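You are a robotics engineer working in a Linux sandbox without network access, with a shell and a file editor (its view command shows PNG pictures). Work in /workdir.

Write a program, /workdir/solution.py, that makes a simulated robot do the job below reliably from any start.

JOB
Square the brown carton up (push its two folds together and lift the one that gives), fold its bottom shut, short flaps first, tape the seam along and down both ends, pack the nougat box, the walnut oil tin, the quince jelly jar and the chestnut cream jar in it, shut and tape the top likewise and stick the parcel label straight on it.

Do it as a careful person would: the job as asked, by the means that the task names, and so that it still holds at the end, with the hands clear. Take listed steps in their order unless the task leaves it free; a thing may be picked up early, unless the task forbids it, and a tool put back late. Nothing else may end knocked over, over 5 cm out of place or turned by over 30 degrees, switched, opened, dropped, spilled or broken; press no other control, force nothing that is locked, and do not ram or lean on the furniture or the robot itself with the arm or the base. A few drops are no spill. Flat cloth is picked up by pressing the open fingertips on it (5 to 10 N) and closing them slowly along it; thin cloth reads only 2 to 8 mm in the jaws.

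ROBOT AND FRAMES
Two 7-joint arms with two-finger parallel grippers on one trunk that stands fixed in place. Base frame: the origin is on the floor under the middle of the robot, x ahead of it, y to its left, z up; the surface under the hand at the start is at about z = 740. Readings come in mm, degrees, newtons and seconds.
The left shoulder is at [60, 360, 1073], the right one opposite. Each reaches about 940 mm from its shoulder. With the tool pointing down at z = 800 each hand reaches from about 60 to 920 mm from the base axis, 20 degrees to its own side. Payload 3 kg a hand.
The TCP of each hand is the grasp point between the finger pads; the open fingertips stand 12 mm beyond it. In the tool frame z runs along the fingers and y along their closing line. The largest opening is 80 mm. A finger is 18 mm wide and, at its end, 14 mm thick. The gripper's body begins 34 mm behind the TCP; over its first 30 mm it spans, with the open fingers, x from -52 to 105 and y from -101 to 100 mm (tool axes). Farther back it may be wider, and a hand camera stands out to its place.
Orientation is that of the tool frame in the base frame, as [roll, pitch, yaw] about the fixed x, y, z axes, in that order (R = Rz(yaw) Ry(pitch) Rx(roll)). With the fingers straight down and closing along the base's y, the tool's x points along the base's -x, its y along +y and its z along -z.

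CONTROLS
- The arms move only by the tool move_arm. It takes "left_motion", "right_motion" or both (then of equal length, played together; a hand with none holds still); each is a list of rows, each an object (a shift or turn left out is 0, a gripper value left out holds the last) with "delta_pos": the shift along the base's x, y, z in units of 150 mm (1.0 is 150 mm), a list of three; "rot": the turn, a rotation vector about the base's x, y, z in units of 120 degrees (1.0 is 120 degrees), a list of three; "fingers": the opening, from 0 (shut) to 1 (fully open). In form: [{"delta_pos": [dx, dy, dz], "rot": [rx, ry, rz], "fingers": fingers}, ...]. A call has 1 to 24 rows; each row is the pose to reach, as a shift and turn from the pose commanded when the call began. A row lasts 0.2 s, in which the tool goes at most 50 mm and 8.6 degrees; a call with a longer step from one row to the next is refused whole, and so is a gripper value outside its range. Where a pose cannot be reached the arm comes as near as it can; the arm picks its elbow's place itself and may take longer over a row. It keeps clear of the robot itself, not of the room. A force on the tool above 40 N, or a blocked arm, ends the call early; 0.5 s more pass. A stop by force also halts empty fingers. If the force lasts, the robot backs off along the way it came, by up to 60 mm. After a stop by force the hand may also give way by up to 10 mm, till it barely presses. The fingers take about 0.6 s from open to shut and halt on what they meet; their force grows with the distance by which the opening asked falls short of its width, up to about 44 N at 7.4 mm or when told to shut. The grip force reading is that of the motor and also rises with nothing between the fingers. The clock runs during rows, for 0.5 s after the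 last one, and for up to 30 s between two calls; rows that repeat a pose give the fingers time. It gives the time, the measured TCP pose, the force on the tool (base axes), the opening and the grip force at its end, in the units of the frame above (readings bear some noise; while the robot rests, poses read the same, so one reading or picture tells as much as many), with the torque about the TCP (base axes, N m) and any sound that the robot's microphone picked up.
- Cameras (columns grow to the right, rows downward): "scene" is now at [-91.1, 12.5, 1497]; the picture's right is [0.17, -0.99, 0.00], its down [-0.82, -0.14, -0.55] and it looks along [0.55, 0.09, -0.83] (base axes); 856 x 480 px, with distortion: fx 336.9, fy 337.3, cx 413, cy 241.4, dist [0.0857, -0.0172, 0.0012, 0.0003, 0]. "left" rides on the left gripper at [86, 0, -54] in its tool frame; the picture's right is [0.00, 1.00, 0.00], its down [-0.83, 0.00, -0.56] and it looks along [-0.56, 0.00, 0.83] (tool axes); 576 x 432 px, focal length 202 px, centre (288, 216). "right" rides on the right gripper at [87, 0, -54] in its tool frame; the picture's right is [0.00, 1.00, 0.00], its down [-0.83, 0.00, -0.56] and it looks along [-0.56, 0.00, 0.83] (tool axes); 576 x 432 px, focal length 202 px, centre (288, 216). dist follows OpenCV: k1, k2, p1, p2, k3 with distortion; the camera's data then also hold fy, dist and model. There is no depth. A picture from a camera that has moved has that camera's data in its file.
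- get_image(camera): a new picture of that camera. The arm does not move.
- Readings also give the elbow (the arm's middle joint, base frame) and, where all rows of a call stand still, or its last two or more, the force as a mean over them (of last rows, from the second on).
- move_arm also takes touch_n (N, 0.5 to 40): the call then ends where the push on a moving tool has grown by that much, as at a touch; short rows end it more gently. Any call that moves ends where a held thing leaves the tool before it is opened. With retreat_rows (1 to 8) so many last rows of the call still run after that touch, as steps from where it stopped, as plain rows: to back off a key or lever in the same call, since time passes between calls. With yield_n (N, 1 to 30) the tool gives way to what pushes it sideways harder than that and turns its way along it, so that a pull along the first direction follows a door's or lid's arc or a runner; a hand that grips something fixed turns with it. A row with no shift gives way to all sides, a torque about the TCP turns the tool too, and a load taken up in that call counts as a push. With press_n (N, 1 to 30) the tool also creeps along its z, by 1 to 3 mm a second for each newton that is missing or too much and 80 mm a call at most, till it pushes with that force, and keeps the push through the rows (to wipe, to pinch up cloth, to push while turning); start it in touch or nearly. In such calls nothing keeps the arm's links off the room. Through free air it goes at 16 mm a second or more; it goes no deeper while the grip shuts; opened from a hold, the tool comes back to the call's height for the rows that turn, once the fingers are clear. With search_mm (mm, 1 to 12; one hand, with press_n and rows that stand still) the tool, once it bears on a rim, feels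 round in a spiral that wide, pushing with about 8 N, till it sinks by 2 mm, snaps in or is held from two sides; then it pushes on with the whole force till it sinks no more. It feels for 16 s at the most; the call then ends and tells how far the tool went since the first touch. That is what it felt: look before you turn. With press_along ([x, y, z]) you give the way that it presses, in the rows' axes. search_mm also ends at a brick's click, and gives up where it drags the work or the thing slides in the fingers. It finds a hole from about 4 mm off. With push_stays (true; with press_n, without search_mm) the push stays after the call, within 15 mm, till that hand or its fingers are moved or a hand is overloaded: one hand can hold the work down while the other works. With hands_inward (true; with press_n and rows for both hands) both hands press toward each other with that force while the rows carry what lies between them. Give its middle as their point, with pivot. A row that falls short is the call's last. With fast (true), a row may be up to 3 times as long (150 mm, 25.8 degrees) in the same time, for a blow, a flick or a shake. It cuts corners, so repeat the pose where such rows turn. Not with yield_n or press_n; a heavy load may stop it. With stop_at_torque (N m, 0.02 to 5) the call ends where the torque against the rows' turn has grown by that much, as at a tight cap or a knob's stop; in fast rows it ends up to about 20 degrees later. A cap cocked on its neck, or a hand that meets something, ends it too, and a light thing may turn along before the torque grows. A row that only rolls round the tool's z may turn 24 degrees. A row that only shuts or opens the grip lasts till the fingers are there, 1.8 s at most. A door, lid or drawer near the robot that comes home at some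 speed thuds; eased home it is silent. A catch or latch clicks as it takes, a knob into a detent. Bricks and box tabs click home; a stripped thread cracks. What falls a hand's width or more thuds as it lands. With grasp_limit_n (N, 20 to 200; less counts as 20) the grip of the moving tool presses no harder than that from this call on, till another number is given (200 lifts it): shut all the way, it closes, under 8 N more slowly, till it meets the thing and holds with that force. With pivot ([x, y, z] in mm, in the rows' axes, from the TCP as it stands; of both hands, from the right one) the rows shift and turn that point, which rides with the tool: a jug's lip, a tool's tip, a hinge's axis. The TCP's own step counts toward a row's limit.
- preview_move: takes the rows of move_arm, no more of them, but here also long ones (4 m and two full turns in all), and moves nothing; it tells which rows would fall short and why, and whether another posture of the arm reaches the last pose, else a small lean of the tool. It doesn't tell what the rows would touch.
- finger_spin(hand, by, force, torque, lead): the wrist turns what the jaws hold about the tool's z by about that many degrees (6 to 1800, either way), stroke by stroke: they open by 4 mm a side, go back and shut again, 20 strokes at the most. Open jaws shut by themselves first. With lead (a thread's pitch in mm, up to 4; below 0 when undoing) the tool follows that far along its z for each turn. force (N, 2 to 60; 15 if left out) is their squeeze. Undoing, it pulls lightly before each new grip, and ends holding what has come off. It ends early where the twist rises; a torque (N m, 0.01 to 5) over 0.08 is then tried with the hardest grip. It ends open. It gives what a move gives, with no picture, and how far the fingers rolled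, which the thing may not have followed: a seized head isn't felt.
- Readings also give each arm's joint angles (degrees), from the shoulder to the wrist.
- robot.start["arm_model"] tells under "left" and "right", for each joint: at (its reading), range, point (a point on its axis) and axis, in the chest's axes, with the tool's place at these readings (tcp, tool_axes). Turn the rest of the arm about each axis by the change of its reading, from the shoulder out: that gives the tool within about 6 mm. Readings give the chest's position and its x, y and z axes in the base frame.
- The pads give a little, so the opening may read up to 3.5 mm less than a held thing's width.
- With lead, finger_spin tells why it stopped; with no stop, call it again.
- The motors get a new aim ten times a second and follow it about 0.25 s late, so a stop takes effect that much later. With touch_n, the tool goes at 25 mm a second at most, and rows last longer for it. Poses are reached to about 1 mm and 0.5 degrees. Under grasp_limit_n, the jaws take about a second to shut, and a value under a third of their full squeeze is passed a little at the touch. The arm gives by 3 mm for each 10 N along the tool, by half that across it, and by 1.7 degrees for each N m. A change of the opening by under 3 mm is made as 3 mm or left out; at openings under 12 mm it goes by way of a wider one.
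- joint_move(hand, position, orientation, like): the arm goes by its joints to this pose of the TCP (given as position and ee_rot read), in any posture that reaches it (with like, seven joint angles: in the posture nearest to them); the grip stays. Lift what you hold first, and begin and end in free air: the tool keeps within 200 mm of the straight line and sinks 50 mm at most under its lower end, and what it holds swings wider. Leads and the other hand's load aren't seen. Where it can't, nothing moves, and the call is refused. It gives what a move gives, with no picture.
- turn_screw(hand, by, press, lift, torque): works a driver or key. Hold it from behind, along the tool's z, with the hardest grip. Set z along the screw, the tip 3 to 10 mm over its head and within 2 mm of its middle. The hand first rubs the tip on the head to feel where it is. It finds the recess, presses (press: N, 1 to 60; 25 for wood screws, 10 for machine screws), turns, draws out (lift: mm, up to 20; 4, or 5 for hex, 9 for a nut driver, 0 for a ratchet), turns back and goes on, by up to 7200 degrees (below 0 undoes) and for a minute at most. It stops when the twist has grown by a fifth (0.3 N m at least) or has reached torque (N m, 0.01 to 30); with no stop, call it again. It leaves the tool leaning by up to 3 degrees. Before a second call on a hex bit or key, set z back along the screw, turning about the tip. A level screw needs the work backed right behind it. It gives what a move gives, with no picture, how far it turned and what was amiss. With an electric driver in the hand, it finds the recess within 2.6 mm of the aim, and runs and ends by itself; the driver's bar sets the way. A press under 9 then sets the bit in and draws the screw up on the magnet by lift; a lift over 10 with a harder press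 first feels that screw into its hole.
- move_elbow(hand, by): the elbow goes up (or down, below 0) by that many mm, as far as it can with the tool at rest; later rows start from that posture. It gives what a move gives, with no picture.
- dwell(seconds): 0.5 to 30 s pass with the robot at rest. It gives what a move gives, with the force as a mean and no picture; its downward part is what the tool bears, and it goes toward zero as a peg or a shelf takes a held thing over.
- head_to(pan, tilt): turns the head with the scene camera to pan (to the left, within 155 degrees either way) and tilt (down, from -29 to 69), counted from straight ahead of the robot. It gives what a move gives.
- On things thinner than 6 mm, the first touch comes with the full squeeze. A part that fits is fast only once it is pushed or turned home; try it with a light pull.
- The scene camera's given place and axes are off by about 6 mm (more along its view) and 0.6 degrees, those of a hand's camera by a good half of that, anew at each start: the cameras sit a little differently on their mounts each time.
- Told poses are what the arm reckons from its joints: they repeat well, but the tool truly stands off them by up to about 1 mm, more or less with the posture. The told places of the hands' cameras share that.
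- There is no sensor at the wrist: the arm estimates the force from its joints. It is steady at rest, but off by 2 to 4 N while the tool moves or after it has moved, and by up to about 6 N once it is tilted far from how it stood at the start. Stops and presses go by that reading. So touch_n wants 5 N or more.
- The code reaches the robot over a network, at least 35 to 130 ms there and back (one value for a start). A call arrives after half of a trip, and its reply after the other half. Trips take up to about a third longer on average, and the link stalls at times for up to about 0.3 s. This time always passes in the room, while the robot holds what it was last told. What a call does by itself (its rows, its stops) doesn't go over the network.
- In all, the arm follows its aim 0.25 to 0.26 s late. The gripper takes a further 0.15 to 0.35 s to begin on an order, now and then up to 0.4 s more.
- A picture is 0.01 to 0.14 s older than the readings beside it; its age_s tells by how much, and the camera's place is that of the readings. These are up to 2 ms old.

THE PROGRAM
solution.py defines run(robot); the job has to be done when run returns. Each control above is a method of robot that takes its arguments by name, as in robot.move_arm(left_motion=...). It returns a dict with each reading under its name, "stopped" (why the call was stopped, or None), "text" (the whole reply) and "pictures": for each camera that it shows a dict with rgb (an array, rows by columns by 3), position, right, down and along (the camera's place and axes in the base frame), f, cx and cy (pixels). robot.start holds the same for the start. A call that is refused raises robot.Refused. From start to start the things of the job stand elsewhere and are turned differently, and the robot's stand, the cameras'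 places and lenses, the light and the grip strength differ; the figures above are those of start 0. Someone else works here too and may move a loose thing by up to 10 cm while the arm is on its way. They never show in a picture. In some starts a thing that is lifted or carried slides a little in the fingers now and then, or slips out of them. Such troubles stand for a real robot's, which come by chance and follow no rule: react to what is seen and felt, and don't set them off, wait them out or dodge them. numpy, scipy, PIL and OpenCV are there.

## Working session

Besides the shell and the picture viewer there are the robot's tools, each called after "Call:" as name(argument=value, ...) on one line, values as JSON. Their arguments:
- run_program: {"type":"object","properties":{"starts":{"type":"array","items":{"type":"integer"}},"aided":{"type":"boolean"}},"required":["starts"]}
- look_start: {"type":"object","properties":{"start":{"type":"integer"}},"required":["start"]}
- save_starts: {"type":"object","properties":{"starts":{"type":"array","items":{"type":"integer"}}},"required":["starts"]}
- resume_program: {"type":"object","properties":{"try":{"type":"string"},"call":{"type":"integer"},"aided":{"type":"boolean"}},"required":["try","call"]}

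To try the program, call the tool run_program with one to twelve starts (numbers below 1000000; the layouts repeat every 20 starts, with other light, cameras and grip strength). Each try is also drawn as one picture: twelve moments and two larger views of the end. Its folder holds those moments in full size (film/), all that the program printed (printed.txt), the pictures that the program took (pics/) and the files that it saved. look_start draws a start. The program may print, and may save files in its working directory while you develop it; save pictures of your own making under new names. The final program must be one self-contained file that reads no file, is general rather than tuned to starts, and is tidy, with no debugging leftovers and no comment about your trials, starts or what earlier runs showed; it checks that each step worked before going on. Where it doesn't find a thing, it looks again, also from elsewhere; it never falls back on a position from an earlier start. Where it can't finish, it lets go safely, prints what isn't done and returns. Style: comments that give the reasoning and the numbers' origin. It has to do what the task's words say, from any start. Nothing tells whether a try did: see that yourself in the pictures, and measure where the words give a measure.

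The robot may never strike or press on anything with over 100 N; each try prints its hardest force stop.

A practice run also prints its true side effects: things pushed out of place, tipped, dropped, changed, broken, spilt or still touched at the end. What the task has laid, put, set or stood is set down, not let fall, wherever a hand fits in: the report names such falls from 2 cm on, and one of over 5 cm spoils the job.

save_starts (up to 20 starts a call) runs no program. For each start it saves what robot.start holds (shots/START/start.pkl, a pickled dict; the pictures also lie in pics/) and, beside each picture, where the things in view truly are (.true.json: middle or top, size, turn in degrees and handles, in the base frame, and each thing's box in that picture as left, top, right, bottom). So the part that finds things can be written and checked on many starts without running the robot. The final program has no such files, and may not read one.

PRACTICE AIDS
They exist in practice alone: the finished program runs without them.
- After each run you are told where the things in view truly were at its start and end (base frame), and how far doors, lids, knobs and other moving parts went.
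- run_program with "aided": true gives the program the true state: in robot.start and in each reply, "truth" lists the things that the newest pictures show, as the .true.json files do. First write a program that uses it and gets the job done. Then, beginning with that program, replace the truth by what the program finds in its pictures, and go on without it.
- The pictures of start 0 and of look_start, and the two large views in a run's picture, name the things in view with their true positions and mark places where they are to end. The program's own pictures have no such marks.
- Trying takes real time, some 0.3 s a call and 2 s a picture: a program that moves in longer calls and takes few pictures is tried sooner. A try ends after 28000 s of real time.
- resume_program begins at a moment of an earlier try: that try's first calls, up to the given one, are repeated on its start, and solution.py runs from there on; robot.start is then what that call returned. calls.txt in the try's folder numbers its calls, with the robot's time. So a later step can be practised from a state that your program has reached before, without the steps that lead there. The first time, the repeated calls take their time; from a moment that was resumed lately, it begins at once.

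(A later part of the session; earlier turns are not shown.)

```bash
cd /workdir && sed -n 800,1170p src/d_job.py
```

```text
        self.hold_shut(carton)

        def look():
            """The gun may slide or swing in the fingers; it is steered by where it is now."""
            nonlocal grip
            grip = slipped(grip, self.eyes.gun_in_hand(grip, lying) - lying)
            self.pick = compose(compose(way[0], inverse(WORK_GRIP)), grip)
            gun_truth(rig, grip)

        def at(*spot):
            return self.roller_at(carton, grip, *spot)

        with self.gun_mishaps():
            way = self.take(GUN, lambda gun: self.best(self.taping_ways(carton, (gun.foot, gun.yaw))))[2]
            grip, lying = WORK_GRIP, self.eyes.gun_in_hand(WORK_GRIP)
            rig.move(right=way[1], step=8)
            rig.move(right=way[2:4], step=20, swing=6)
            look()
            if grip[1][:, 2] @ WORK_GRIP[1][:, 2] < cosd(12):
                raise Trouble('the tape gun has swung too far in the fingers')
            # Tape is laid wherever the roller presses with 4 N or more, so both faces are found by touch.
            rig.move(right=at(150, -TAB), step=20)
            rig.move(right=at(132, -TAB), step=5)
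            wall = 132 - (rig.feel('right', -u, 5, 17) or 13) - 1
            note('  wall', wall)
            rig.move(right=at(wall, -4), step=4)
            rig.move(right=[at(132, -2), at(130, 20), at(108, 20, 15)], step=6)
            look()
            rig.move(right=at(108, 20, 15), step=6)
            top = 20 - (rig.feel('right', -Z, 6, 17) or 13)
            note('  top', top)
            rig.move(right=at(-25, top, 15), step=5)
            rig.move(right=at(-5, 112, 25), step=15)        # the tape parts as the gun is lifted
            look()
            rig.move(right=way[-5:-1], step=20, swing=6)
            self.set_gun_down(self.pick)
            self.pick = None
            rig.slide('left', Z * 25, step=8)
            rig.rise('left')

    # --------------------------------------------------------------------------------------------- turning over

    def turn_over(self):
        def go_on(carton):
            if not carton.lying and (abs(carton.yaw + 90) > 8 or abs(carton.foot[1] - self.station[1]) > 15):
                self.shift(carton, self.station, -90)
            else:
                self.roll(carton)

        self.choose_station()
        self.achieve('turn the carton over', lambda c: c.shut_below and not c.lying, go_on, tries=7)

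    @staticmethod
    def rolling_way(carton, after, hand, ahead):
        """A finger's back presses on an end wall; at 48 degrees the hand's body clears the carton.

        It presses off the middle, to keep the hand off the table. The carton that is still open leans to the right,
        so it is taken near the top, and higher on the right: the squeeze then holds it square.
        """
        u, side = carton.u, 1 if hand == 'right' else -1
        leans = carton.lying and not carton.shut_below
        up = 42 if leans else 25 * carton.lying
        contact = Z * (up + 3 * side * leans) - carton.v * 34
        square = carton.but(skew=90, foot=carton.foot + u * up * cosd(carton.skew) * leans)
        sag = Z * (HALF_SHORT + up) * (1 - sind(carton.skew)) * leans
        was, will = square.middle[2] - TABLE, after.middle[2] - TABLE + 2 * carton.lying

        def at(angle, squeeze, lift):
            R = turn(u, ahead - angle) @ leaning(-carton.v, u * side, 48)
            middle = square.foot + (after.foot - square.foot) * angle / 90 + Z * (
                was * cosd(angle) + will * sind(angle) + lift)
            return place(middle + turn(u, -angle) @ contact + u * side * (113.5 - squeeze), R, tip(R, 80, -u * side))

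        return ([shifted(at(0, gap, 0), -sag) for gap in (-25, -3)] + [at(0, 5, 0)]
                + [at(a, 5, 5) for a in range(0, 91, 10)] + [at(90, 5, 0), at(90, -20, 0)])

    def roll(self, carton):
        """Squeezes the end walls between both hands and rolls the top away by a quarter turn, on to the station."""
        rig = self.rig
        after = carton.but(foot=self.station, lying=not carton.lying, shut_below=carton.shut_below or not carton.lying,
                           shut_above=False, flaps=[0] * 4)
        self.expected = [after]
        ways = {}
        for hand, aheads in (('left', (45, 35, 25, 55)), ('right', (30, 20, 40, 50))):
            options = [(hand, ahead, self.rolling_way(carton, after, hand, ahead)) for ahead in aheads]
            ways[hand] = self.best((option for option in options if rig.room(option[2], hand_points(80)) > 3), 6)[2]
        rig.prepare(fingers=80, **ways)
        rig.move_in_legs(ways, {1: 45, 2: 8, 4: 2, 13: 12, 14: 3, 15: 6}, swing=5)

    # -------------------------------------------------------------------------------------------------- packing

    @staticmethod
    def way_to_flap(carton, side, lean):
        """Poses for open fingers that come down round a short flap's edge, however it leans, and set it upright."""
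        upright, edge = (carton.on_flap(side, angle, 66, CARD / 2) for angle in (0, carton.flap(side)))
        edge[2] = max(edge[2], upright[2] - 9)              # any lower, the hand would rest on the long flaps
        return [(point, leaning(-carton.v, -carton.v, lean)) for point in (edge + Z * 45, edge, upright)]

    def take_flap(self, hand, way):
        rig = self.rig
        rig.grip(hand, 40)
        rig.move(**{hand: way[0]})
        rig.move(step=10, **{hand: way[1:3]})
        rig.grip(hand, 0)

    def pull(self, carton, farthest, but=None):
        """Draws the open carton along its length by a short flap, as far as there is room."""
        rig, hands = self.rig, HANDS if farthest < 0 else HANDS[::-1]

        def options():
            for share, hand, lean in product((1, 0.7, 0.4), hands, (0, 20, -15)):
                by, way = carton.u * farthest * share, self.way_to_flap(carton, hands[0], lean)
                if (rig.room([STILL, shifted(STILL, by)], carton.block().points(25), but) > 5
                        and self.eyes.table.distance(carton.foot + by + FOOTING * 0.7).max() < 0):
                    yield hand, by, way + [shifted(way[-1], by)]

        rig.park(*HANDS)
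        hand, by, way = self.best(option for option in options() if rig.room(option[-1], hand_points(40)) > 3)
        note('  pull', by)
        self.expected = [carton.but(foot=carton.foot + by)]
        rig.prepare(**{hand: way})
        self.take_flap(hand, way)
        rig.move(step=8, **{hand: way[-1]})
        rig.grip(hand, 30)

    def set_flaps(self, low, high, outward, short):
        """Brings the long flaps between two angles, and the short ones below a third.

        Flaps spring back by 20 degrees, or by half of a wide bend. While one hand bends the long ones, the other
        holds the carton by a short one, and so bends that outward.
        """
        def wrong(carton):
            return [side for side in ('back', 'front') if not low < carton.flap(side) < high]

        def leaning_in(carton):
            return [side for side in HANDS if carton.flap(side) > short + 2 * self.attempt]

        def plan(carton, sides, hand, lean):
            """The other hand's hold on a short flap, and this hand's ways along the long ones."""
            end, ways = carton.u * (1 if hand == 'right' else -1), []
            for side in sides:
                out, angle = carton.wall(side)[2], carton.flap(side)
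                R = turn(carton.u, 12 * (side == 'back')) @ leaning(end, end, 15)         # away from the leaflet
                if angle > low:                             # the fingertips push on its inner face
                    way = [place(carton.on_flap(side, a, 64, 0) + end * 50 + Z * 2, R, tip(R, 0, out - Z))
                           for a in np.linspace(angle + 16, outward, 12)]
                else:                                       # the fingers' back pushes on its free edge
                    way = [place(carton.on_flap(side, a) + end * 50 - Z * 14, R, tip(R, 0, -out - Z))
                           for a in np.linspace(angle, 8, 8)]
                    way.insert(0, shifted(way[0], out * 14))
                ways.append([at_height(way[0], 955)] + way)                      # just over the flaps
            holder, tilt = HANDS[hand == 'left'], turn(np.cross(end, Z), 15 + 4 * self.attempt)
            hold = self.way_to_flap(carton, holder, lean)   # it then tilts outward, to keep the wrists apart
            hold.append((hold[-1][0] - Z * 66 + tilt @ Z * 66, tilt @ hold[-1][1]))
            whole = [shifted(ways[0][0], end * 170)] * len(hold) + sum(ways, [])
            return hand, hold, ways, {hand: whole, holder: hold + hold[-1:] * (len(whole) - len(hold))}

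        def bend(carton):
            rig = self.rig
            rig.park(*HANDS)
            sides = wrong(carton) or ['front']
            plans = [plan(carton, sides[:count], hand, lean) for count in range(len(sides), 0, -1)
                     for hand, lean in (('right', 20), ('left', 0), ('right', 0), ('left', -15))
                     if leaning_in(carton) != [hand]]
            hand, hold, ways, both = self.best((p for p in plans if rig.room(p[-1][p[0]], hand_points(0)) > 3), 9)
            holder, aside = HANDS[hand == 'left'], both[hand][0]
            flaps = np.where(np.isin(SIDES, sides[:len(ways)]), outward / 2 + 1, carton.flaps)
            self.expected = [carton.but(flaps=np.where(np.isin(SIDES, holder), 0, flaps))]
            rig.prepare(fingers=0, **both)
            self.take_flap(holder, hold)
            down = Z * (rig.feel(holder, -Z, 13, 12, stride=2) or 12)     # pressed down, the carton stays in place
            rig.move(swing=3, **{holder: shifted(hold[3], -down)})
            rig.move(**{hand: aside})
            for way in ways:
                rig.move(**{hand: way[0]})
                rig.move(step=15, **{hand: way[1]})
                rig.move(step=8, **{hand: way[2:]})
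                tr(rig, 'bent')
                rig.move(step=15, **{hand: way[-2::-1]})
            rig.move(**{hand: aside})
            rig.move(step=2, swing=3, **{holder: [shifted(hold[2], -down), hold[2]]})
            rig.grip(holder, 30)

        self.achieve('bend the flaps', lambda c: not wrong(c) + leaning_in(c), bend, tries=6)

    def pack(self):
        def astray(carton):
            return (home - carton.foot) @ carton.u

        home = self.carton.foot
        self.released.clear()
        for name in GOODS:                                  # the flaps are spread, so that the hand gets down to the rim
            self.set_flaps(-90, -35 if name == GOODS[0] else -25, outward=-95, short=10)
            self.achieve(f'pack the {name}', lambda c: self.packed(c, name), lambda c: self.stow(c, name), tries=9)
            with suppress(Trouble):                         # it may have been drawn aside for this good
                self.achieve('draw the carton back', lambda c: abs(astray(c)) < 45, lambda c: self.pull(c, astray(c)), 1)
        self.set_flaps(-32, 1, outward=-30, short=90)       # long flaps that lean in would jam the short ones

    def stowing_ways(self, name, thing):
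        """Ways (hand, opening, poses) from a grip on a good to its place; it enters nearer the carton's middle.

        It travels and turns as low as things allow and rises only beside the carton, away from the table's edge.
        """
        rig, carton, packing = self.rig, self.carton, PACKING[name]
        axes, walls = turn(Z, carton.yaw), [carton.block()]
        camera = axes @ packing.camera
        for far_round, hand, (opening, grip) in product((0, 1), HANDS, self.grips(name, thing, packing, camera)[:6]):
            end = (carton.foot + axes @ packing.slot + camera * packing.offset + Z * (grip[0][2] - TABLE),
                   leaning(camera, -camera, packing.lean))
            entry = shifted(end, -axes @ unit(level(packing.slot, 0)) * (2 if name == TIN else 7))
            load = load_points(thing, grip, opening)
            least = min(12, rig.room([grip], load, name, walls) - 1)
            for height, share in product((grip[0][2] + 15, grip[0][2] + 95, 1000), (0.6, 0.45, 0.3)):
                beside = level(between(grip, entry, share)[0], height), entry[1]
                way = swings(at_height(grip, height), beside)[far_round] + [at_height(p, 1000) for p in (beside, entry)]
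                if rig.room(way[:-1], load, name, walls * int(height < 1000)) > least:
                    if rig.room(way[3:], load, name) > 10:
                        yield hand, opening, [grip] + way + [shifted(entry, Z * 110), shifted(entry, Z * 20), end]
                    break

    def packed(self, carton, name):
        """True once a good has left the fingers and shows in the carton, or left them over it and is nowhere else."""
        eyes, walls, good = self.eyes, carton.but(shut_above=True).block(), self.released.pop(name, None)
        if good:
            inside = eyes.shows_inside(carton, name)
            if not inside and walls.distance(good.centre) < 0:            # the others may hide it
                eyes.lost.add(name)
                inside = not eyes.spot(name, eyes.views, sure=CLEARLY, also=[walls])
            if inside:
                del self.things[name]
                good_truth(self.rig, carton, name)
        return name not in self.things

    def stow(self, carton, name):
        """Packs a good; if it is hemmed in, toppled or too far off for that, it first gets a better place."""
        self.eyes.find(name, self.eyes.views)
        for good in set(GOODS) & set(self.things) - {name}:
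            with suppress(Trouble):                         # it may be in the way, but it isn't needed yet
                self.eyes.find(good, self.eyes.views)
        self.rig.park(*HANDS)
        try:
            self.carry(name, lambda thing: self.best(self.stowing_ways(name, thing), least=4 * (self.attempt < 2)))
        except Cramped:
            side = np.sign((self.things[name].foot - carton.foot) @ carton.u)
            try:
                self.set_aside(name, carton.foot + carton.u * 280 * side, carton.block().points(25))
            except Cramped:                                 # it may have fallen so near that the hand has no room
                if carton.block().distance(self.things[name].foot) > 130:
                    raise
                self.pull(carton, -140 * side, but=name)

    # ------------------------------------------------------------------------------------------------ labelling

    def label(self):
        rig, eyes = self.rig, self.eyes

        def labelled(carton):
            shape = {'paper': [box((-45, 45), (-30, 30), carton.top[2] - TABLE + vec(0, 0.5))]}
            _, yaw, score = search(eyes.views, shape, carton.foot, 90, carton.yaw + np.arange(-30, 31, 3))
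            note('  label', yaw - carton.yaw, round(score, 2))
            if score > 0.4 and abs(yaw - carton.yaw) > 10:  # peeling it off again would spoil it
                print('The label is stuck on askew.')
            return score > 0.4

        def go_on(carton):
            feeder = self.things[FEEDER]
            drawn = bool(pinch) and search(eyes.views, {'paper': [LABEL]}, feeder.foot, 10, [feeder.yaw])[2] < 0.4
            rig.park('right')
            if not drawn:                                   # else it still clings to the finger
                feeder = eyes.find(FEEDER, eyes.glance('left', level(feeder.foot - X * 70, 940), -X) or eyes.views)
            try:
                pinches = [pinch] if drawn else product((0, -25, -38, 25), (1, -1))
                pinch[:], middle, ways = self.best(self.labelling_ways(carton, feeder, pinches), 8,
                                                   least=6 if self.attempt < 2 else 0)
            except Cramped:                                 # the carton stands too near the feeder
                foot = self.free_place(carton.foot - Y * 110, CIRCLE, FOOTING * 0.9)
                return self.shift(carton, carton.foot if foot is None else foot, -85)
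            note('  option', pinch)
            rig.grip('left', 0 if drawn else 50)
            rig.grip('right', 14)
            rig.prepare(but=FEEDER, **ways)
            if not drawn:
                self.draw_label(ways['left'])
            return self.lay_label(carton, middle, ways)

        pinch = []
        self.achieve('stick the label on', labelled, go_on, tries=7)

    @staticmethod
    def dabbing(carton, point):
        """The right fingertips on a point of the carton's top, with the wrist out of the left hand's way."""
        return place(point, leaning(carton.u, carton.u, 29), (9, 0, 12))

    def labelling_ways(self, carton, feeder, pinches):
        """Both hands' ways from the feeder to the middle of a long flap, where the leaflet shows the label.

        A pinch says how far askew the left hand comes in the label's plane, and on which side its camera is.
        """
        def holding(point, forward, slope):
            R = frame(forward * cosd(slope) - Z * sind(slope), np.cross(forward, Z) * camera)
            return place(point, R @ turn(Y, askew * camera))

        u, into = carton.u, heading(feeder.yaw + 90)
        for (askew, camera), side in product(pinches, (-37, 37)):
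            end = feeder.foot + into * (LABEL_END + 16 - abs(askew) / 15) + Z * (LABEL_HEIGHT + 6)
            middle = carton.top + carton.v * side
            draw = [holding(end + into * along + Z * up, into, 35)
                    for along, up in ((-50, 10), (0, 0), (-90, 36), (-90, 150))]
            lay = [holding(middle + u * (along - abs(askew) / 4) + Z * up, u, 48) for along, up in (
                (-8, 120), (-8, 66), (-8, 52), (-12, 46), (-16, 40), (-43, 40), (-63, 45), (-125, 80), (-125, 160))]
            right = [self.dabbing(carton, middle + by) for by in [u * 150 + Z * 100] * 9 + [u * 33] * 5 + [u * -36]]
            if (self.rig.room([shifted(draw[0], Z * 200)] + draw, hand_points(50), FEEDER, [carton.block()]) > 6
                    and self.rig.room(lay, hand_points(16)) > 3):
                yield (askew, camera), middle, {'left': draw + lay + draw[-1:] * 2, 'right': right}

    def draw_label(self, way):
        """The left hand pinches the label's free end and draws it off the feeder."""
        rig = self.rig
        rig.move(left=way[0])
        rig.move(left=way[1], step=8, wary=True)
        rig.grip('left', 0)
        label_truth(rig, 'pinched')
        rig.move(left=way[2], step=5)

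    def lay_label(self, carton, middle, ways):
        """The left hand lets the label's far end down on the carton, and the right one presses it on from there."""
        rig, way = self.rig, ways['left']

        def dab(along):
            rig.move(right=self.dabbing(carton, middle + carton.u * along + Z * 20))
            rig.slide('right', -Z * 16, step=6)
            rig.feel('right', -Z, 8, 12)

        rig.move(left=way[3:5], right=ways['right'][3:5], step=22)
        label_truth(rig, 'drawn')
        rig.move(left=way[5], step=12)
        rig.move(left=way[6:9], step=4)
        label_truth(rig, 'laid')
        dab(33)                                             # now that it sticks there, it peels off the lower finger
        rig.grip('left', 16)
        rig.move(left=way[9:11], step=4)
        rig.move(left=way[11:13], step=15)
        rig.move(left=way[13])
        for along in (12, -12, -36):
            rig.slide('right', Z * 20, step=10)
            dab(along)
        rig.slide('right', Z * 40, step=10)
        label_truth(rig, 'dabbed')

    def tidy_up(self):
        """Lets go of everything, returns the gun to where it lay, and clears the hands."""
        self.back_off()
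        try:
            if self.gun_home:
                self.move_gun([(self.gun_home.foot, self.gun_home.yaw)])
        except Trouble as trouble:
            print(f'Not done: put the tape gun back ({trouble}).')
        self.back_off()

    def steps(self):
        return [('find everything and make room', self.survey), ('square the carton up', self.square_up),
                ('fold the bottom', self.fold), ('tape the bottom', self.tape),
                ('turn the carton over', self.turn_over), ('pack the goods', self.pack), ('fold the top', self.fold),
                ('tape the top', self.tape), ('stick the label on', self.label)]
```

```bash
cd /workdir && cat src/c_things.py
```

```text
# ------------------------------------------------------------------------------------------------------ things
# Sizes are in mm, as measured on the things themselves. Heights count from the table.

CARD, FLAP = 3.5, 75.5           # the card's thickness and a flap's length
HALF_LONG, HALF_SHORT = 110, 75  # half the carton's inside
SIDES = ('front', 'right', 'back', 'left')                  # the walls as the robot sees them; front and back are long


class Carton:
    """The carton as last seen: u runs along its seam to the right, v across it away from the robot.

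    It lies on a long wall, its upper flaps towards the robot, or stands on its lower flaps, open or shut. skew is
    the angle between its walls (2 when flat); flaps are the upper flaps' angles, from 0 (upright) inward.
    """

    def __init__(self, foot, yaw, lying, shut_below=False, shut_above=False, skew=90, flaps=(0, 0, 0, 0)):
        self.foot, self.yaw, self.lying, self.skew = level(foot), yaw, lying, skew
        self.shut_below, self.shut_above, self.flaps = shut_below, shut_above, vec(*[90] * 4 if shut_above else flaps)
        self.u, self.v = heading(yaw), heading(yaw + 90)
        self.axes = np.column_stack([self.u, Z, -self.v] if lying else [self.u, self.v, Z])
        self.middle = self.foot + Z * (CARD + HALF_SHORT * sind(skew) if lying else 52.3 if shut_below else 126)
        self.top = self.middle + Z * (51 + CARD)            # the middle of the seam, once shut

    def but(self, **changes):
        names = ('foot', 'yaw', 'lying', 'shut_below', 'shut_above', 'skew', 'flaps')
        return Carton(**{**{name: getattr(self, name) for name in names}, **changes})

    def wall(self, side):
        """The middle of a wall's inner face, the way along it, its outward normal, half its length and height."""
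        k, across = SIDES.index(side), self.axes @ heading(self.skew)
        sign = 1 if k < 2 else -1
        if k % 2:
            return (self.middle + sign * HALF_LONG * self.u, across, sign * np.cross(across, self.axes[:, 2]),
                    HALF_SHORT, 47)                         # a short flap shuts under the long ones
        return self.middle - sign * HALF_SHORT * across, self.u, -sign * self.axes[:, 1], HALF_LONG, 51

    def flap(self, side):
        return self.flaps[SIDES.index(side)]

    def on_flap(self, side, angle, length=FLAP, depth=CARD):
        """A point on the middle line of an upper flap, so far from its hinge and outside its inner face."""
        middle, _, out, _, height = self.wall(side)
        return middle + self.axes[:, 2] * (height + length * cosd(angle) + depth * sind(angle)) + out * (
            depth * cosd(angle) - length * sind(angle))

    def mouth(self):
        """The corners of its opening, if it stands; whatever shows between them is inside."""
        return self.middle + box((-105, 105), (-70, 70), [] if self.lying else [47]).reshape(-1, 3) @ self.axes.T

    def block(self):
        """The box that it fills."""
        points = np.vstack(self.shape()['card'])
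        return Block((points.max(0) + points.min(0)) / 2, np.ptp(points, axis=0)).put(self.foot, self.yaw)

    def parts(self):
        parts, up = [], self.axes[:, 2]
        for side, upper in zip(SIDES, self.flaps):
            middle, along, out, half, height = self.wall(side)
            parts.append(middle + box((-half, half), (0, CARD), (-height, height)) @ np.array([along, out, up]))
            for end, angle in ((up, upper), (-up, 90 * self.shut_below)):
                axes = np.array([along, out * cosd(angle) + end * sind(angle), end * cosd(angle) - out * sind(angle)])
                parts.append(middle + end * height + box((CARD - half, half - CARD), (0, CARD), (0, FLAP)) @ axes)
        return parts

    def shape(self):
        """Its looks in its own axes."""
        return {'card': [part - Z * TABLE for part in self.but(foot=(0, 0), yaw=0).parts()]}


# A kind of thing: the box that it fills, the yaws that it may have, and its looks.
Kind = namedtuple('Kind', 'body yaws shape')
LEAFLET, FEEDER, GUN = 'leaflet', 'label feeder', 'tape gun'
GOODS = NOUGAT, TIN, QUINCE, CHESTNUT = 'nougat box', 'walnut oil tin', 'quince jelly jar', 'chestnut cream jar'
LABEL_END, LABEL_HEIGHT = -71, 75                           # the label's free end on the feeder
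LABEL = box((-30, 30), (LABEL_END, LABEL_END + 90), (LABEL_HEIGHT - 0.3, LABEL_HEIGHT))
HUB = drum(37, 10, 36, (53, 54))                            # the tape gun's red hub
TIN_FACES = [[1, 5, 7, 3], [0, 1, 3, 2], [4, 6, 7, 5], [2, 3, 7, 6]]      # its top and three sides: one has a label
KINDS = {
    LEAFLET: Kind(Block((0, 33, 103), (422, 120, 305), turn(X, -31)), range(-120, -59, 3),
                  {'paper': [np.vstack([box((-211, 211), [-96], [3]), box((211, -211), [59], [265])])]}),
    FEEDER: Kind(Block((0, 0, 37.5), (120, 143, 75)), range(-135, -44, 5),
                 {'paper': [LABEL], 'dark': [box((-60, 60), (-47, 71), (0, 74))]}),
    GUN: Kind(Block((0, 0, 29), (307, 125, 58)), range(-180, 180, 6),
              {'red': [box((-151, -22), (-28, -7), (12, 41)), HUB]}),
    NOUGAT: Kind(Block((0, 0, 17), (85, 45, 34)), range(0, 180, 6),
                 {'paper': [box((-42.5, 42.5), (-22.5, 22.5), (32, 34))]}),
    TIN: Kind(Block((0, 0, 33.5), (52, 36, 67)), range(0, 360, 12),
              {'green': list(box((-25, 25), (-17, 17), (0, 56))[TIN_FACES])}),
    QUINCE: Kind(Block((0, 0, 31), (48, 48, 62)), [0], {'red lid': [drum(0, 0, 22.7, (49, 62))]}),
    CHESTNUT: Kind(Block((0, 0, 31), (48, 48, 62)), [0], {'yellow': [drum(0, 0, 22, (50, 62))]}),
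}


def tumbled(name, R, height, shape):
    """A thing turned by R about its middle, which is then at that height; shape gives its looks before the turn."""
    body = KINDS[name].body
    shape = {colour: [(part - body.centre) @ R.T + Z * height for part in parts] for colour, parts in shape.items()}
    return Kind(Block(Z * height, 2 * body.half, R), range(-180, 180, 6), shape)


# A thing that has slipped from the hand may come to rest in another stance than the usual one, which is the first.
# The gun may lie upturned, or stand on edge: on its tail and its roll, or on its tail and its roller.
STANCES = {name: [kind] for name, kind in KINDS.items()}
# Upturned, its side plate hides all of the roll but a crescent of tape, and a part of the hub.
STANCES[GUN].append(tumbled(GUN, turn(X, 180), 29, {
    'red': [box((-151, -40), (-28, -7), (12, 41)), HUB[HUB[:, 1] > 22] - Z * 48],
    'tape': [np.array([vec(37, 10, z) + r * heading(a + b) for r, z in ((36, 6), (53, 6), (53, 54))
                       for b in (0, 15, 30)]) for a in range(15, 165, 30)]}))
STANCES[GUN] += [tumbled(GUN, R, height, {'red': [box((-151, -30), (-28, -7), (12, 41))],
                                          'tape': [drum(37, 10, 53, (6, 54))]})
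                 for R, height in ((turn(Y, -21) @ turn(X, -90), 50), (turn(Y, -6.5) @ turn(X, 90), 45))]
for jar in (QUINCE, CHESTNUT):                              # a jar may lie on its side
    (colour, lid), = KINDS[jar].shape.items()
    STANCES[jar].append(tumbled(jar, turn(Y, 93), 26, {colour: lid, 'warm': lid + [drum(0, 0, 23, (3, 39))]}))
# In the carton's shade the goods' colours (as in COLOURS) are counted from that of its flaps.
INSIDE = {NOUGAT: ((-0.4, -0.1), (0.08, 9), ANY), TIN: ((-9, -0.2), (-9, 0), ANY), QUINCE: ((0.6, 9), ANY, ANY),
          CHESTNUT: ((-0.15, 0.03), (-0.9, -0.2), (-0.6, 9))}
CLEARLY = 0.42                   # things in plain view fit better than this, and look-alikes worse
CAMERAS = ('scene',) + HANDS


def outline(shape, numbers):
    """A shape's first colour, which has the sharpest edges, for a thing at [x, y, yaw]."""
    colour = next(iter(shape))
    return {colour: put(shape[colour], numbers, numbers[2])}


def slipped(grip, numbers):
    """A grip on the gun (the hand's pose in the gun's axes) after a slide along it and up, and a swing."""
    return grip[0] + vec(numbers[0], 0, numbers[1]), turn(Y, numbers[2]) @ grip[1]


def camera_of(picture):
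    return vec(*picture['position']), np.column_stack([picture[axis] for axis in ('right', 'down', 'along')])


class Eyes:
    """Finds things and keeps the rig's list of them up to date."""

    def __init__(self, rig):
        self.rig, self.things, self.table, self.views = rig, rig.things, None, []
        self.lost = set()                                   # things that may lie anywhere and any way up
        self.screen = self.mouth = np.zeros((0, 3))         # the carton's bulk, which may hide them, and its opening
        self.errors, self.table_tones, self.mounts = {name: np.zeros(6) for name in CAMERAS}, {}, {}
        for hand in HANDS:                                  # so that a hand sees in the same frame as it moves
            (p, R), (position, axes) = rig.pose(hand), camera_of(rig.reply['pictures'][hand])
            self.mounts[hand] = R.T @ (position - p), R.T @ axes

    def view(self, name):
        rig = self.rig
        rig.call('dwell', seconds=0.5)                      # a picture is up to 0.14 s old: the arm must have settled
        picture = rig.robot.get_image(camera=name)['pictures'][name]
        told = camera_of(picture)
        if name in HANDS:
            p, R = rig.aim[name] = rig.pose(name)
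            told = p + R @ self.mounts[name][0], R @ self.mounts[name][1]
        view = View(name, picture, told, self.errors[name])
        for hand in HANDS:
            if hand == name:                                # the fingers begin at row 268, the body at row 365
                gap = max(0, int(0.85 * rig.width(hand)) - 8)
                view.clear[365:] = view.clear[268:, :288 - gap] = view.clear[268:, 288 + gap:] = 0
                continue
            centres, radii = rig.arms[hand].balls(rig.joints(hand))
            view.hide([centre + box(*[(-r, r)] * 3) * 0.9 for centre, r in zip(centres[0], radii)])
            view.hide([rig.arms[hand].points[0] + box((-90, 90), (-80, 80), (-330, 0))])
        if name not in self.table_tones:
            self.table_tones[name] = view.table_tone()
        view.tones -= np.float32(self.table_tones[name])
        return view

    def glance(self, hand, point, camera):
        """A view with the fingers down over a point and the camera on the given side; none if there is no way."""
        pose = self.rig.arms[hand].within((point, leaning(camera)), 770)
        if self.rig.room([at_height(pose, CLEAR), pose], hand_points(80)) < 15 or not self.rig.ease(**{hand: [pose]}):
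            return []
        self.rig.prepare(fingers=80, **{hand: [pose]})
        self.rig.move(**{hand: pose})
        return [self.view(hand)]

    def overview(self, point, spread=300):
        """Views from the head and from a hand on either side of a point."""
        rig = self.rig
        for hand in HANDS:
            with suppress(Trouble):
                rig.rise(hand)
        leftward = point[1] > np.mean([rig.aim[hand][0][1] for hand in HANDS])
        for hand in HANDS if leftward else HANDS[::-1]:     # the leading hand makes room for the other
            spot = vec(max(point[0] - 70, 400), point[1] + (spread if hand == 'left' else -spread), CLEAR)
            with suppress(Trouble):
                rig.prepare(**{hand: [rig.arms[hand].within((spot, leaning(-X)))]})
        self.views = [self.view(name) for name in CAMERAS]
        return self.views

    def narrowed(self, view, name):
        """For a lost thing: the floor and the goods, which may look like it, are painted over; the carton is a gap."""
        keep = view.covered(Plan(self.table.foot, self.table.half[:2], 10).points.reshape(-1, 3))
        for good in set(GOODS) & set(self.things) - {name}:
            keep *= 1 - view.covered(self.things[good].points())
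        card = view.covered(self.screen) * (view.mask('card') > view.mask(next(iter(KINDS[name].shape))) + 0.3)
        gap, view = np.maximum(card, view.covered(self.mouth)), copy(view)
        view.tones, view.clear, view.masks = view.tones * keep[..., None], view.clear * (1 - gap), {}
        return view

    def spot(self, name, views, near=None, reach=130, sure=0.3, also=()):
        """Looks for a thing in these views, near a place or all over the table; True if it is there."""
        others = [thing for other, thing in self.things.items() if other != name] + list(also)
        views = [self.narrowed(view, name) for view in views] if name in self.lost and near is None else views

        def allowed(points):
            feet = points * (1, 1, 0) + Z * (TABLE + 5)
            return (self.table.distance(feet) < 0) & np.all([thing.distance(feet) > 10 for thing in others], 0)

        def fit(stance):
            kind, around = STANCES[name][stance], near
            if near is None:                                # this is rough, as the outline changes across the table
                around = search(views, kind.shape, self.table.foot, self.table.half[:2], kind.yaws, allowed)[0]
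            foot, yaw, score = search(views, kind.shape, around, reach, kind.yaws, allowed)
            numbers, found = adjust(views, lambda n: outline(kind.shape, n), [*foot[:2], yaw], [10, 10, 6])
            note('  check' if also else '  spot', name, numbers, round(score, 2), round(found, 2), *versus(self, name, numbers), *[stance] * (name in self.lost))
            return score * (found > sure - 0.1), kind.body.put(numbers, numbers[2], stance)

        score, thing = max(map(fit, range(len(STANCES[name]) if name in self.lost else 1)), key=lambda pair: pair[0])
        if score > sure:
            self.things[name] = thing
        return score > sure

    def find(self, name, views):
        """Finds a thing in these views, else in others from all along the table."""
        last = self.things.get(name, self.table).foot
        if name in self.things and name not in self.lost and self.spot(name, views, last):
            return self.things[name]
        self.lost |= {name} & set(GOODS) & set(self.things)
        places = sorted((vec(self.table.foot[0] - 150, y, TABLE) for y in (150, -150, -450)),
                        key=lambda place: distance(place, last))
        looks = []
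        for views in chain([views], (self.overview(place, 200) for place in places)):
            if self.spot(name, views, sure=CLEARLY):
                return self.things[name]
            looks.append(views)
        if any(self.spot(name, views, sure=sure) for sure in (0.36, 0.3) for views in looks):
            return self.things[name]                        # it is partly hidden; a closer look precedes any grip
        raise Trouble(f'the {name} is nowhere to be seen')

    def fit_carton(self, views, guesses, reach, yaws):
        """The carton that explains the views best, starting from these guesses, and how much of it was found."""
        fits = [(search(views, guess.shape(), guess.foot, reach, guess.yaw + yaws), guess) for guess in guesses]
        (foot, yaw, score), carton = max(fits, key=lambda fit: fit[0][2])
        carton, expected = carton.but(foot=foot, yaw=yaw), carton.flaps

        def carton_at(n):
            return carton.but(foot=n, yaw=n[2], skew=n[3], flaps=n[4:])

        def merit(k, angle):
            """A flap shows by the outline and by its three free edges; one that is hidden stays as expected."""
            parts = carton.but(flaps=np.where(np.arange(4) == k, angle, carton.flaps)).parts()
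            _, along, _, half, _ = carton.wall(SIDES[k])
            rim = [carton.on_flap(SIDES[k], angle, length, CARD / 2) + along * (half - CARD) * end
                   for length, end in ((15, -1), (FLAP, -1), (FLAP, 1), (15, 1))]
            return sum(view.agreement('card', parts) + 700 * sum(map(view.contrast, rim, rim[1:]))
                       for view in views) - 3 * abs(angle - expected[k])

        for flap_doubt in (2, 6):
            numbers, found = adjust(views, lambda n: {'card': carton_at(n).parts()},
                                    [*carton.foot[:2], carton.yaw, carton.skew, *carton.flaps],
                                    [10, 10, 4, 4] + [flap_doubt] * 4)
            carton = carton_at(numbers)
            for k in (0, 1, 2, 3, 0, 2) * (flap_doubt == 2 and not carton.lying and not carton.shut_above):
                carton.flaps[k] = max(range(-60, 93, 2), key=lambda angle: merit(k, angle))
        note('  carton', numbers, round(score, 2), round(found, 2), *versus(self, 'carton', carton))
        return carton, min(score, found)

    def carton(self, *guesses):
        """The carton as it stands now; the guesses say how it may stand."""
        for spread, reach, swing in ((300, 130, 20), (220, 300, 44), (380, 300, 44)):
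            views = self.overview(guesses[0].foot, spread)
            carton, quality = self.fit_carton(views, guesses, reach, np.arange(-swing, swing + 1, 4))
            if quality > 0.5:
                self.screen, self.mouth = carton.block().points(50), carton.mouth()
                for name in KINDS:                          # someone may have moved them
                    if name in self.things:
                        self.spot(name, views, self.things[name].foot, sure=CLEARLY, also=[carton.block()])
                return carton
        raise Trouble('the carton does not look as it should')

    def shows_inside(self, carton, name):
        """True if a view shows 500 square mm of a good's colour in the carton: a third of a jar's lid."""
        for view in self.views:
            flaps = np.max([view.covered(part) for part in carton.parts()[1::3]], 0) * view.clear > 0
            if flaps.any():
                tones = cv2.blur(view.tones, (3, 3))[view.covered(carton.mouth()) * view.clear > 0]
                low, high = np.transpose(INSIDE[name]) + np.median(view.tones[flaps], 0)
                position, axes = view.camera()
                pixel = (carton.middle - position) @ axes[:, 2] / view.focal[0]
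                note('    inside', name, view.name, round(np.all((tones > low) & (tones < high), 1).sum() * pixel ** 2))
                if np.all((tones > low) & (tones < high), 1).sum() * pixel ** 2 > 500:
                    return True
        return False

    def gun_in_hand(self, grip, lying=None):
        """How far the gun has slid (along it, up) and swung in the right hand's grip, from the dark gap round its hub.

        The first look, while it still lies, also learns two numbers that stay: how far it is aside and rolled.
        """
        view, hand, middle = self.view('right'), self.rig.aim['right'], HUB.mean(0)
        gap = cv2.morphologyEx(view.tones[..., 0] + view.tones[..., 2], cv2.MORPH_BLACKHAT, np.ones((13, 13), np.uint8))
        view.masks['hub'] = 1 - np.minimum(gap / 0.6, 1)    # the gap, up to 10 pixels wide, shows in any light

        def hub(numbers):
            p, R = compose(hand, inverse(slipped(grip, numbers)))
            return {'hub': [((HUB - middle) @ turn(X, numbers[4]).T + middle + Y * numbers[3]) @ R.T + p]}

        start, doubt = (np.zeros(5), [4, 4, 2, 4, 2]) if lying is None else (lying, [4, 1, 6, 0.3, 0.3])
        numbers, found = adjust([view], hub, start, doubt, reaches=(40, 24, 12, 6, 4))
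        note('  hub', numbers, round(found, 2))
        if found < 0.35:
            raise Trouble('the tape gun does not sit in the hand as it should')
        return numbers

    @staticmethod
    def taped(views, start, end, across):
        """True if tape shows along a line on the carton: it is much less blue than the card beside it."""
        points = np.linspace(start, end, 15)[:, None] + np.outer((-50, -9, 9, 50), across)
        seen = np.zeros(len(points), bool)
        for view in views:
            pixels = view.project(points)
            blue = view.sample(view.tones[..., 1], pixels)
            less = blue[:, [0, 3]].mean(1) - blue[:, 1:3].mean(1)
            seen |= (less > 0.18) & (view.sample(view.clear, pixels).min(1) > 0.99)
            note('    tape', view.name, np.round(np.percentile(less, [0, 20, 50, 100]) * 100), view.sample(view.clear, pixels).min(1).mean().round(1))
        return seen.mean() > 0.75

    def survey(self):
        """Finds everything and learns from that how the cameras sit on their mounts; gives the flat carton."""
        self.rig.park(*HANDS)
        self.rig.call('head_to', pan=-12, tilt=52)          # at the middle of the arms' common reach
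        views = [self.view(name) for name in CAMERAS]
        middle = search(views, {'table': [box((-360, 360), (-700, 700), (-1, 0))]}, vec(700, -200), 300, [0])[0]
        self.table = Block((0, 0, 0), (720, 1400, 2000)).put(middle, 0)
        self.things['oddments'] = Block((250, -535, 60), (110, 170, 120)).put(middle, 0)  # in the far right corner
        guess = Carton(middle - X * 180, -90, lying=True, skew=2)
        flat, quality = self.fit_carton(views, [guess], 300, np.arange(-44, 45, 4))
        flat = flat if quality > 0.5 else self.carton(guess)
        for name in KINDS:
            self.find(name, views)
        # Views with the wrist turned three ways, far and near, tell a shift of a camera from a turn.
        marks = [FEEDER, NOUGAT, GUN]
        feeder, nougat, gun = (self.things[name].foot for name in marks)
        for hand, far, near in (('right', flat.foot, [gun]), ('left', (flat.foot + feeder) / 2, [feeder, nougat])):
            self.rig.park(HANDS[hand == 'left'])
            for camera in (-X, Y, -Y):
                views += self.glance(hand, level(far, 1000), camera)
            for point in near:
                views += self.glance(hand, level(point, 900), -X)
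        shapes = [flat.but(skew=2, flaps=[0] * 4).shape()] + [KINDS[name].shape for name in marks]

        def scene(n):
            parts = {}
            for shape, numbers in zip(shapes, n[18:].reshape(-1, 3)):
                for colour, more in outline(shape, numbers).items():
                    parts[colour] = parts.get(colour, []) + more
            return parts

        places = [(*thing.foot[:2], thing.yaw) for thing in [flat] + [self.things[name] for name in marks]]
        doubts = np.repeat([7, 0.6, 3.5, 0.35, 3.5, 0.35], 3)             # the mounts' stated errors
        numbers, _ = adjust(views, scene, np.r_[np.zeros(18), np.ravel(places)], np.r_[doubts, [15, 15, 4] * 4],
                            lambda n, view: n[6 * CAMERAS.index(view.name):][:6], (14, 10, 6, 4, 3, 3))
        note('calibrated', numbers[:18], round(_, 2))
        for name, error in zip(CAMERAS, numbers[:18].reshape(3, 6)):
            self.errors[name][:] = error
        for name in KINDS:                                  # anew, as an arm may have hidden a good at first
            self.spot(name, views, None if name in GOODS else self.things[name].foot, 60)
        return Carton(numbers[18:], numbers[20], lying=True, skew=2)
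```

```bash
cd /workdir && for s in 5 13; do echo "== $s"; n=$(grep -n "ACT bend the flaps" runs/114_start$s/log.txt | head -1 | cut -d: -f1); tail -n +$n runs/114_start$s/log.txt | grep -v -E "check (leaflet|label|tape|walnut|quince|chestnut)|spot (walnut|quince|chestnut)|best" | cut -c1-200 | head -42; done; cat dev/t_pack.py
```

```text
== 5
ACT bend the flaps bend #602
  plan left (34, False, array([-31., -31.,   0., 140.,   0.,  71., -31.]))
  plan right (34, True, array([-36., -25.,  -2., 135.,  -1.,  69., -38.]))
  plan right (22, False, array([-14., -27.,   4., 137.,   2.,  70., -12.]))
  plan left (9, False, array([ 49.,   9.,  -0., 104.,   2.,  48., -44.]))
    bent #620 (89.8, [391.0, -364.0, 792.0], 87.0, 90) f90 r90 b90 l90 / f0 r10 b-93 l-7 L [ 2. -3.  9.] R [-4. -9. 30.]
    bent #624 (89.8, [385.0, -364.0, 792.0], 90.0, 90) f90 r90 b90 l90 / f-92 r10 b-46 l-11 L [-6. -0.  8.] R [ -0. -10.  29.]
  plan right (34, False, array([-40., -19.,  -1., 130.,  -0.,  69., -41.]))
  plan left (34, True, array([ 52.,  -4.,  -1., 115.,  -0.,  70.,  51.]))
  carton [ 462.9 -358.4  -90.3   89.9  -45.7    4.9  -47.4   11.5] 0.8 0.83 ERR [ 0.4 -0.4] -0.3 0.1 [-0.4  2.3 -1.9  1.2]
  check nougat box [379.7  32.6  -2.1] 0.83 0.89 ERR [-0.3 -0.4] -0.1
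     #638 (89.8, [386.0, -358.0, 792.0], 90.0, 90) f90 r90 b90 l90 / f-45 r10 b-46 l3 L [-0.  0.  1.] R [ 1. -0.  1.]
ACT pack the nougat box <lambda> #638
  spot nougat box [379.7  32.6  -2. ] 0.82 0.89 ERR [-0.3 -0.4] -0.0
  plan left (34, False, array([-31., -31.,   0., 140.,   0.,  71., -31.]))
  plan right (34, True, array([-40., -25.,   1., 135.,   1.,  69., -39.]))
  aside nougat box
  plan left (20, False, array([ 41., -18.,   4., 129.,   1.,  69.,  42.]))
  spot nougat box [379.9  32.6  -2.2] 0.8 0.99 ERR [-0.1 -0.4] -0.2
  took nougat box 43.4 15.4 [-1.  1.  2.]
  carried nougat box [-1.  0.  1.] [740.0, 774.0]
  plan left (34, True, array([ 43.,  -4.,   7., 114.,   1.,  70.,  51.]))
  plan right (34, True, array([-40., -19.,  -1., 130.,  -0.,  69., -41.]))
  carton [ 463.4 -358.2  -90.3   89.8  -45.7    4.1  -45.9   10.4] 0.81 0.84 ERR [ 0.9 -0.2] -0.3 -0.0 [-0.4  1.5 -0.4  0.1]
  check nougat box [444.  -98.3  -2.2] 0.65 0.72 ERR [ 0.  -0.3] -0.2
     #662 (89.8, [386.0, -358.0, 792.0], 90.0, 90) f90 r90 b90 l90 / f-45 r10 b-46 l3 L [-1. -0. -0.] R [-1. -0. -0.]
    inside nougat box scene 0
    inside nougat box left 0
    inside nougat box right 0
ACT pack the nougat box <lambda> #662
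  spot nougat box [444.  -98.3  -2.2] 0.64 0.72 ERR [ 0.  -0.3] -0.2
  plan left (34, False, array([-31., -31.,   0., 140.,   0.,  71., -31.]))
  plan right (34, True, array([-39., -25.,   1., 135.,   0.,  69., -39.]))
  plan right (4, True, array([  19.,  -19.,   15.,  133.,   -3.,   56., -143.]))
  spot nougat box [443.4 -97.7  -2.5] 0.69 0.79 ERR [-0.6  0.3] -0.5
  took nougat box 43.4 14.8 [-0. -2. -0.]
  carried nougat box [-0. -1. -0.] [745.0, 779.0]
  plan right (34, True, array([-46., -19.,   5., 130.,   2.,  69., -43.]))
  plan left (34, False, array([ 52.,  -4.,  -1., 114.,  -0.,  70.,  51.]))
  carton [ 463.1 -355.1  -90.3   90.1  -45.8    3.9  -45.9   10.7] 0.81 0.84 ERR [ 0.9 -0.3] -0.3 0.3 [-0.7  2.1 -0.5  0.5]
  check nougat box [ 312.8 -488.9   88.9] 0.19 0.15 ERR [-122.2 -130.9] 88.9
     #686 (89.8, [385.0, -354.0, 792.0], 90.0, 90) f90 r90 b90 l90 / f-45 r10 b-45 l2 L [-2. -0.  1.] R [-0. -0.  1.]
== 13
ACT bend the flaps bend #624
  plan left (34, False, array([-31., -31.,   0., 140.,   0.,  71., -31.]))
  plan right (34, False, array([-32., -25.,  -5., 135.,  -2.,  69., -36.]))
  plan right (10, False, array([ -17.,  -18.,    5.,  132.,   22.,   59., -114.]))
  plan left (19, False, array([ 47.,   5.,   1., 108., -18.,  55.,  58.]))
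    bent #643 (89.9, [426.0, -201.0, 792.0], 90.0, 90) f90 r90 b90 l90 / f1 r-16 b-97 l1 L [-2.  1. 16.] R [1. 1. 8.]
    bent #647 (89.8, [424.0, -201.0, 792.0], 90.0, 90) f90 r90 b90 l90 / f-94 r-16 b-48 l1 L [-2. -0. 16.] R [-4.  0.  8.]
  plan left (34, True, array([ 39., -19.,  -4., 130.,  -1.,  69.,  36.]))
  plan right (34, False, array([-23., -29.,   2., 139.,   1.,  70., -22.]))
  carton [ 500.5 -199.4  -90.    90.4  -47.2    2.2  -45.7   -3.8] 0.88 0.91 ERR [0.  0.6] 0.0 0.6 [-1.   0.8  2.2 -1.1]
  check nougat box [461.4 276.3  91.8] 0.48 0.55 ERR [-2.6 -3.7] -0.2
     #661 (89.8, [424.0, -200.0, 792.0], 90.0, 90) f90 r90 b90 l90 / f-46 r-3 b-48 l1 L [-1.  2. -0.] R [-0.  1.  0.]
ACT pack the nougat box <lambda> #661
  spot nougat box [461.3 276.3  91.8] 0.48 0.55 ERR [-2.7 -3.7] -0.2
  plan left (34, False, array([-31., -31.,   0., 140.,   0.,  71., -31.]))
  plan right (34, True, array([-30., -25.,  -7., 135.,  -3.,  69., -36.]))
  aside nougat box
  plan left (20, True, array([  1., -27.,  10., 137.,   5.,  70., -80.]))
  spot nougat box [463.2 282.   91.8] 0.36 0.44 ERR [-0.8  2. ] -0.2
  took nougat box 43.7 13.5 [-0.  2.  4.]
  carried nougat box [-1.  2. -1.] [740.0, 774.0]
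  plan left (34, False, array([ 29., -19.,   5., 130.,   2.,  69.,  34.]))
  plan right (34, True, array([-24., -29.,   3., 139.,   1.,  70., -22.]))
  carton [ 501.  -199.2  -90.1   90.4  -46.5    1.8  -45.4   -5.2] 0.87 0.9 ERR [0.5 0.8] -0.1 0.6 [-0.3  0.4  2.5 -2.5]
  check nougat box [498.6  56.7  92.1] 0.41 0.44 ERR [-2.4 -1.3] 0.1
     #685 (89.8, [424.0, -200.0, 792.0], 90.0, 90) f90 r90 b90 l90 / f-46 r-3 b-48 l1 L [0. 2. 2.] R [-0.  2.  2.]
    inside nougat box scene 0
    inside nougat box left 0
    inside nougat box right 0
ACT pack the nougat box <lambda> #685
  spot nougat box [498.6  56.7  92.1] 0.41 0.44 ERR [-2.4 -1.3] 0.1
  plan left (34, False, array([-31., -31.,   0., 140.,   0.,  71., -31.]))
  plan right (34, True, array([-29., -25.,  -8., 135.,  -4.,  70., -35.]))
  plan left (18, False, array([ 39.,  -2.,  -3., 112., -10.,  79., -49.]))
  spot nougat box [500.1  59.6  91.6] 0.41 0.58 ERR [-0.9  1.6] -0.4
  took nougat box 43.7 14.5 [-0.  1.  1.]
TROUBLE pack the nougat box LET GO nougat box [-157.8  -55.5]
  plan left (34, False, array([-31., -31.,   0., 140.,   0.,  71., -31.]))
  plan right (34, True, array([-23., -29.,   2., 139.,   1.,  70., -21.]))
  plan left (34, False, array([ 29., -19.,   5., 130.,   2.,  69.,  33.]))
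  carton [ 511.7 -187.9  -91.7   90.3  -46.8    1.4  -44.8  -11.2] 0.83 0.88 ERR [0.7 0.9] 0.3 0.5 [-0.9  0.6  2.6 -1.2]
  check nougat box [355.8 -95.3  84. ] 0.05 0.0 ERR [-185.2   51.7] -50.0 0

_pack,_carry=Job.pack,Job.carry
TODO={}
def pack(job):
    rig,c=job.rig,job.carton; rng=np.random.default_rng(int(abs(job.gun_home.foot[0]*1000)))
    side=rng.choice(['left','right']); to=rng.choice([38,50,65]); R=leaning(-c.v,c.v,20)
    arc=[place(c.on_flap(side,a,76)-3*c.wall(side)[2],R,EDGE) for a in np.linspace(c.flap(side),to,12)]
    rig.park('left'); rig.prepare(fingers=0,right=arc)
    rig.move(right=[at_height(arc[0],c.middle[2]+210),shifted(arc[0],Z*20)]); rig.move(right=shifted(arc[0],Z*6),step=5); rig.feel('right',-Z,5,13)
    rig.move(right=arc[1:],step=4); rig.slide('right',Z*80); job.carton=job.eyes.carton(c); tr(rig,'LEANED %s %d'%(side,to))
    names=list(rng.permutation(GOODS)); TODO[names[0]]=vec(-rng.uniform(148,165),rng.uniform(-70,40)); TODO[names[1]]=None
    note('PLAN',TODO); _pack(job)
    for n in GOODS: good_truth(rig,job.carton,n)
def carry(job,name,choose):
    rig,c=job.rig,job.carton
    if name not in TODO or 'stow' not in choose.__qualname__: return _carry(job,name,choose)
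    hand,_,way=job.take(name,choose); spot=TODO.pop(name); yaw=job.things[name].yaw
    rig.move(step=10,**{hand:shifted(way[0],Z*15)}); rig.move(step=30,**{hand:way[1:-3]})
    if spot is None: rig.move(step=15,**{hand:shifted(way[-2],Z*25)})
    else: rig.move(step=15,**{hand:(level(c.foot+c.u*spot[0]+c.v*spot[1],915),way[-4][1])})
    rig.grip(hand,min(80,rig.width(hand)+14)); rig.call('dwell',seconds=2)
    job.things[name]=job.released[name]=KINDS[name].body.put(rig.aim[hand][0],yaw); job.eyes.lost.add(name)
    raise Trouble('LET GO %s %s'%(name,spot))
Job.pack,Job.carry=pack,carry
```

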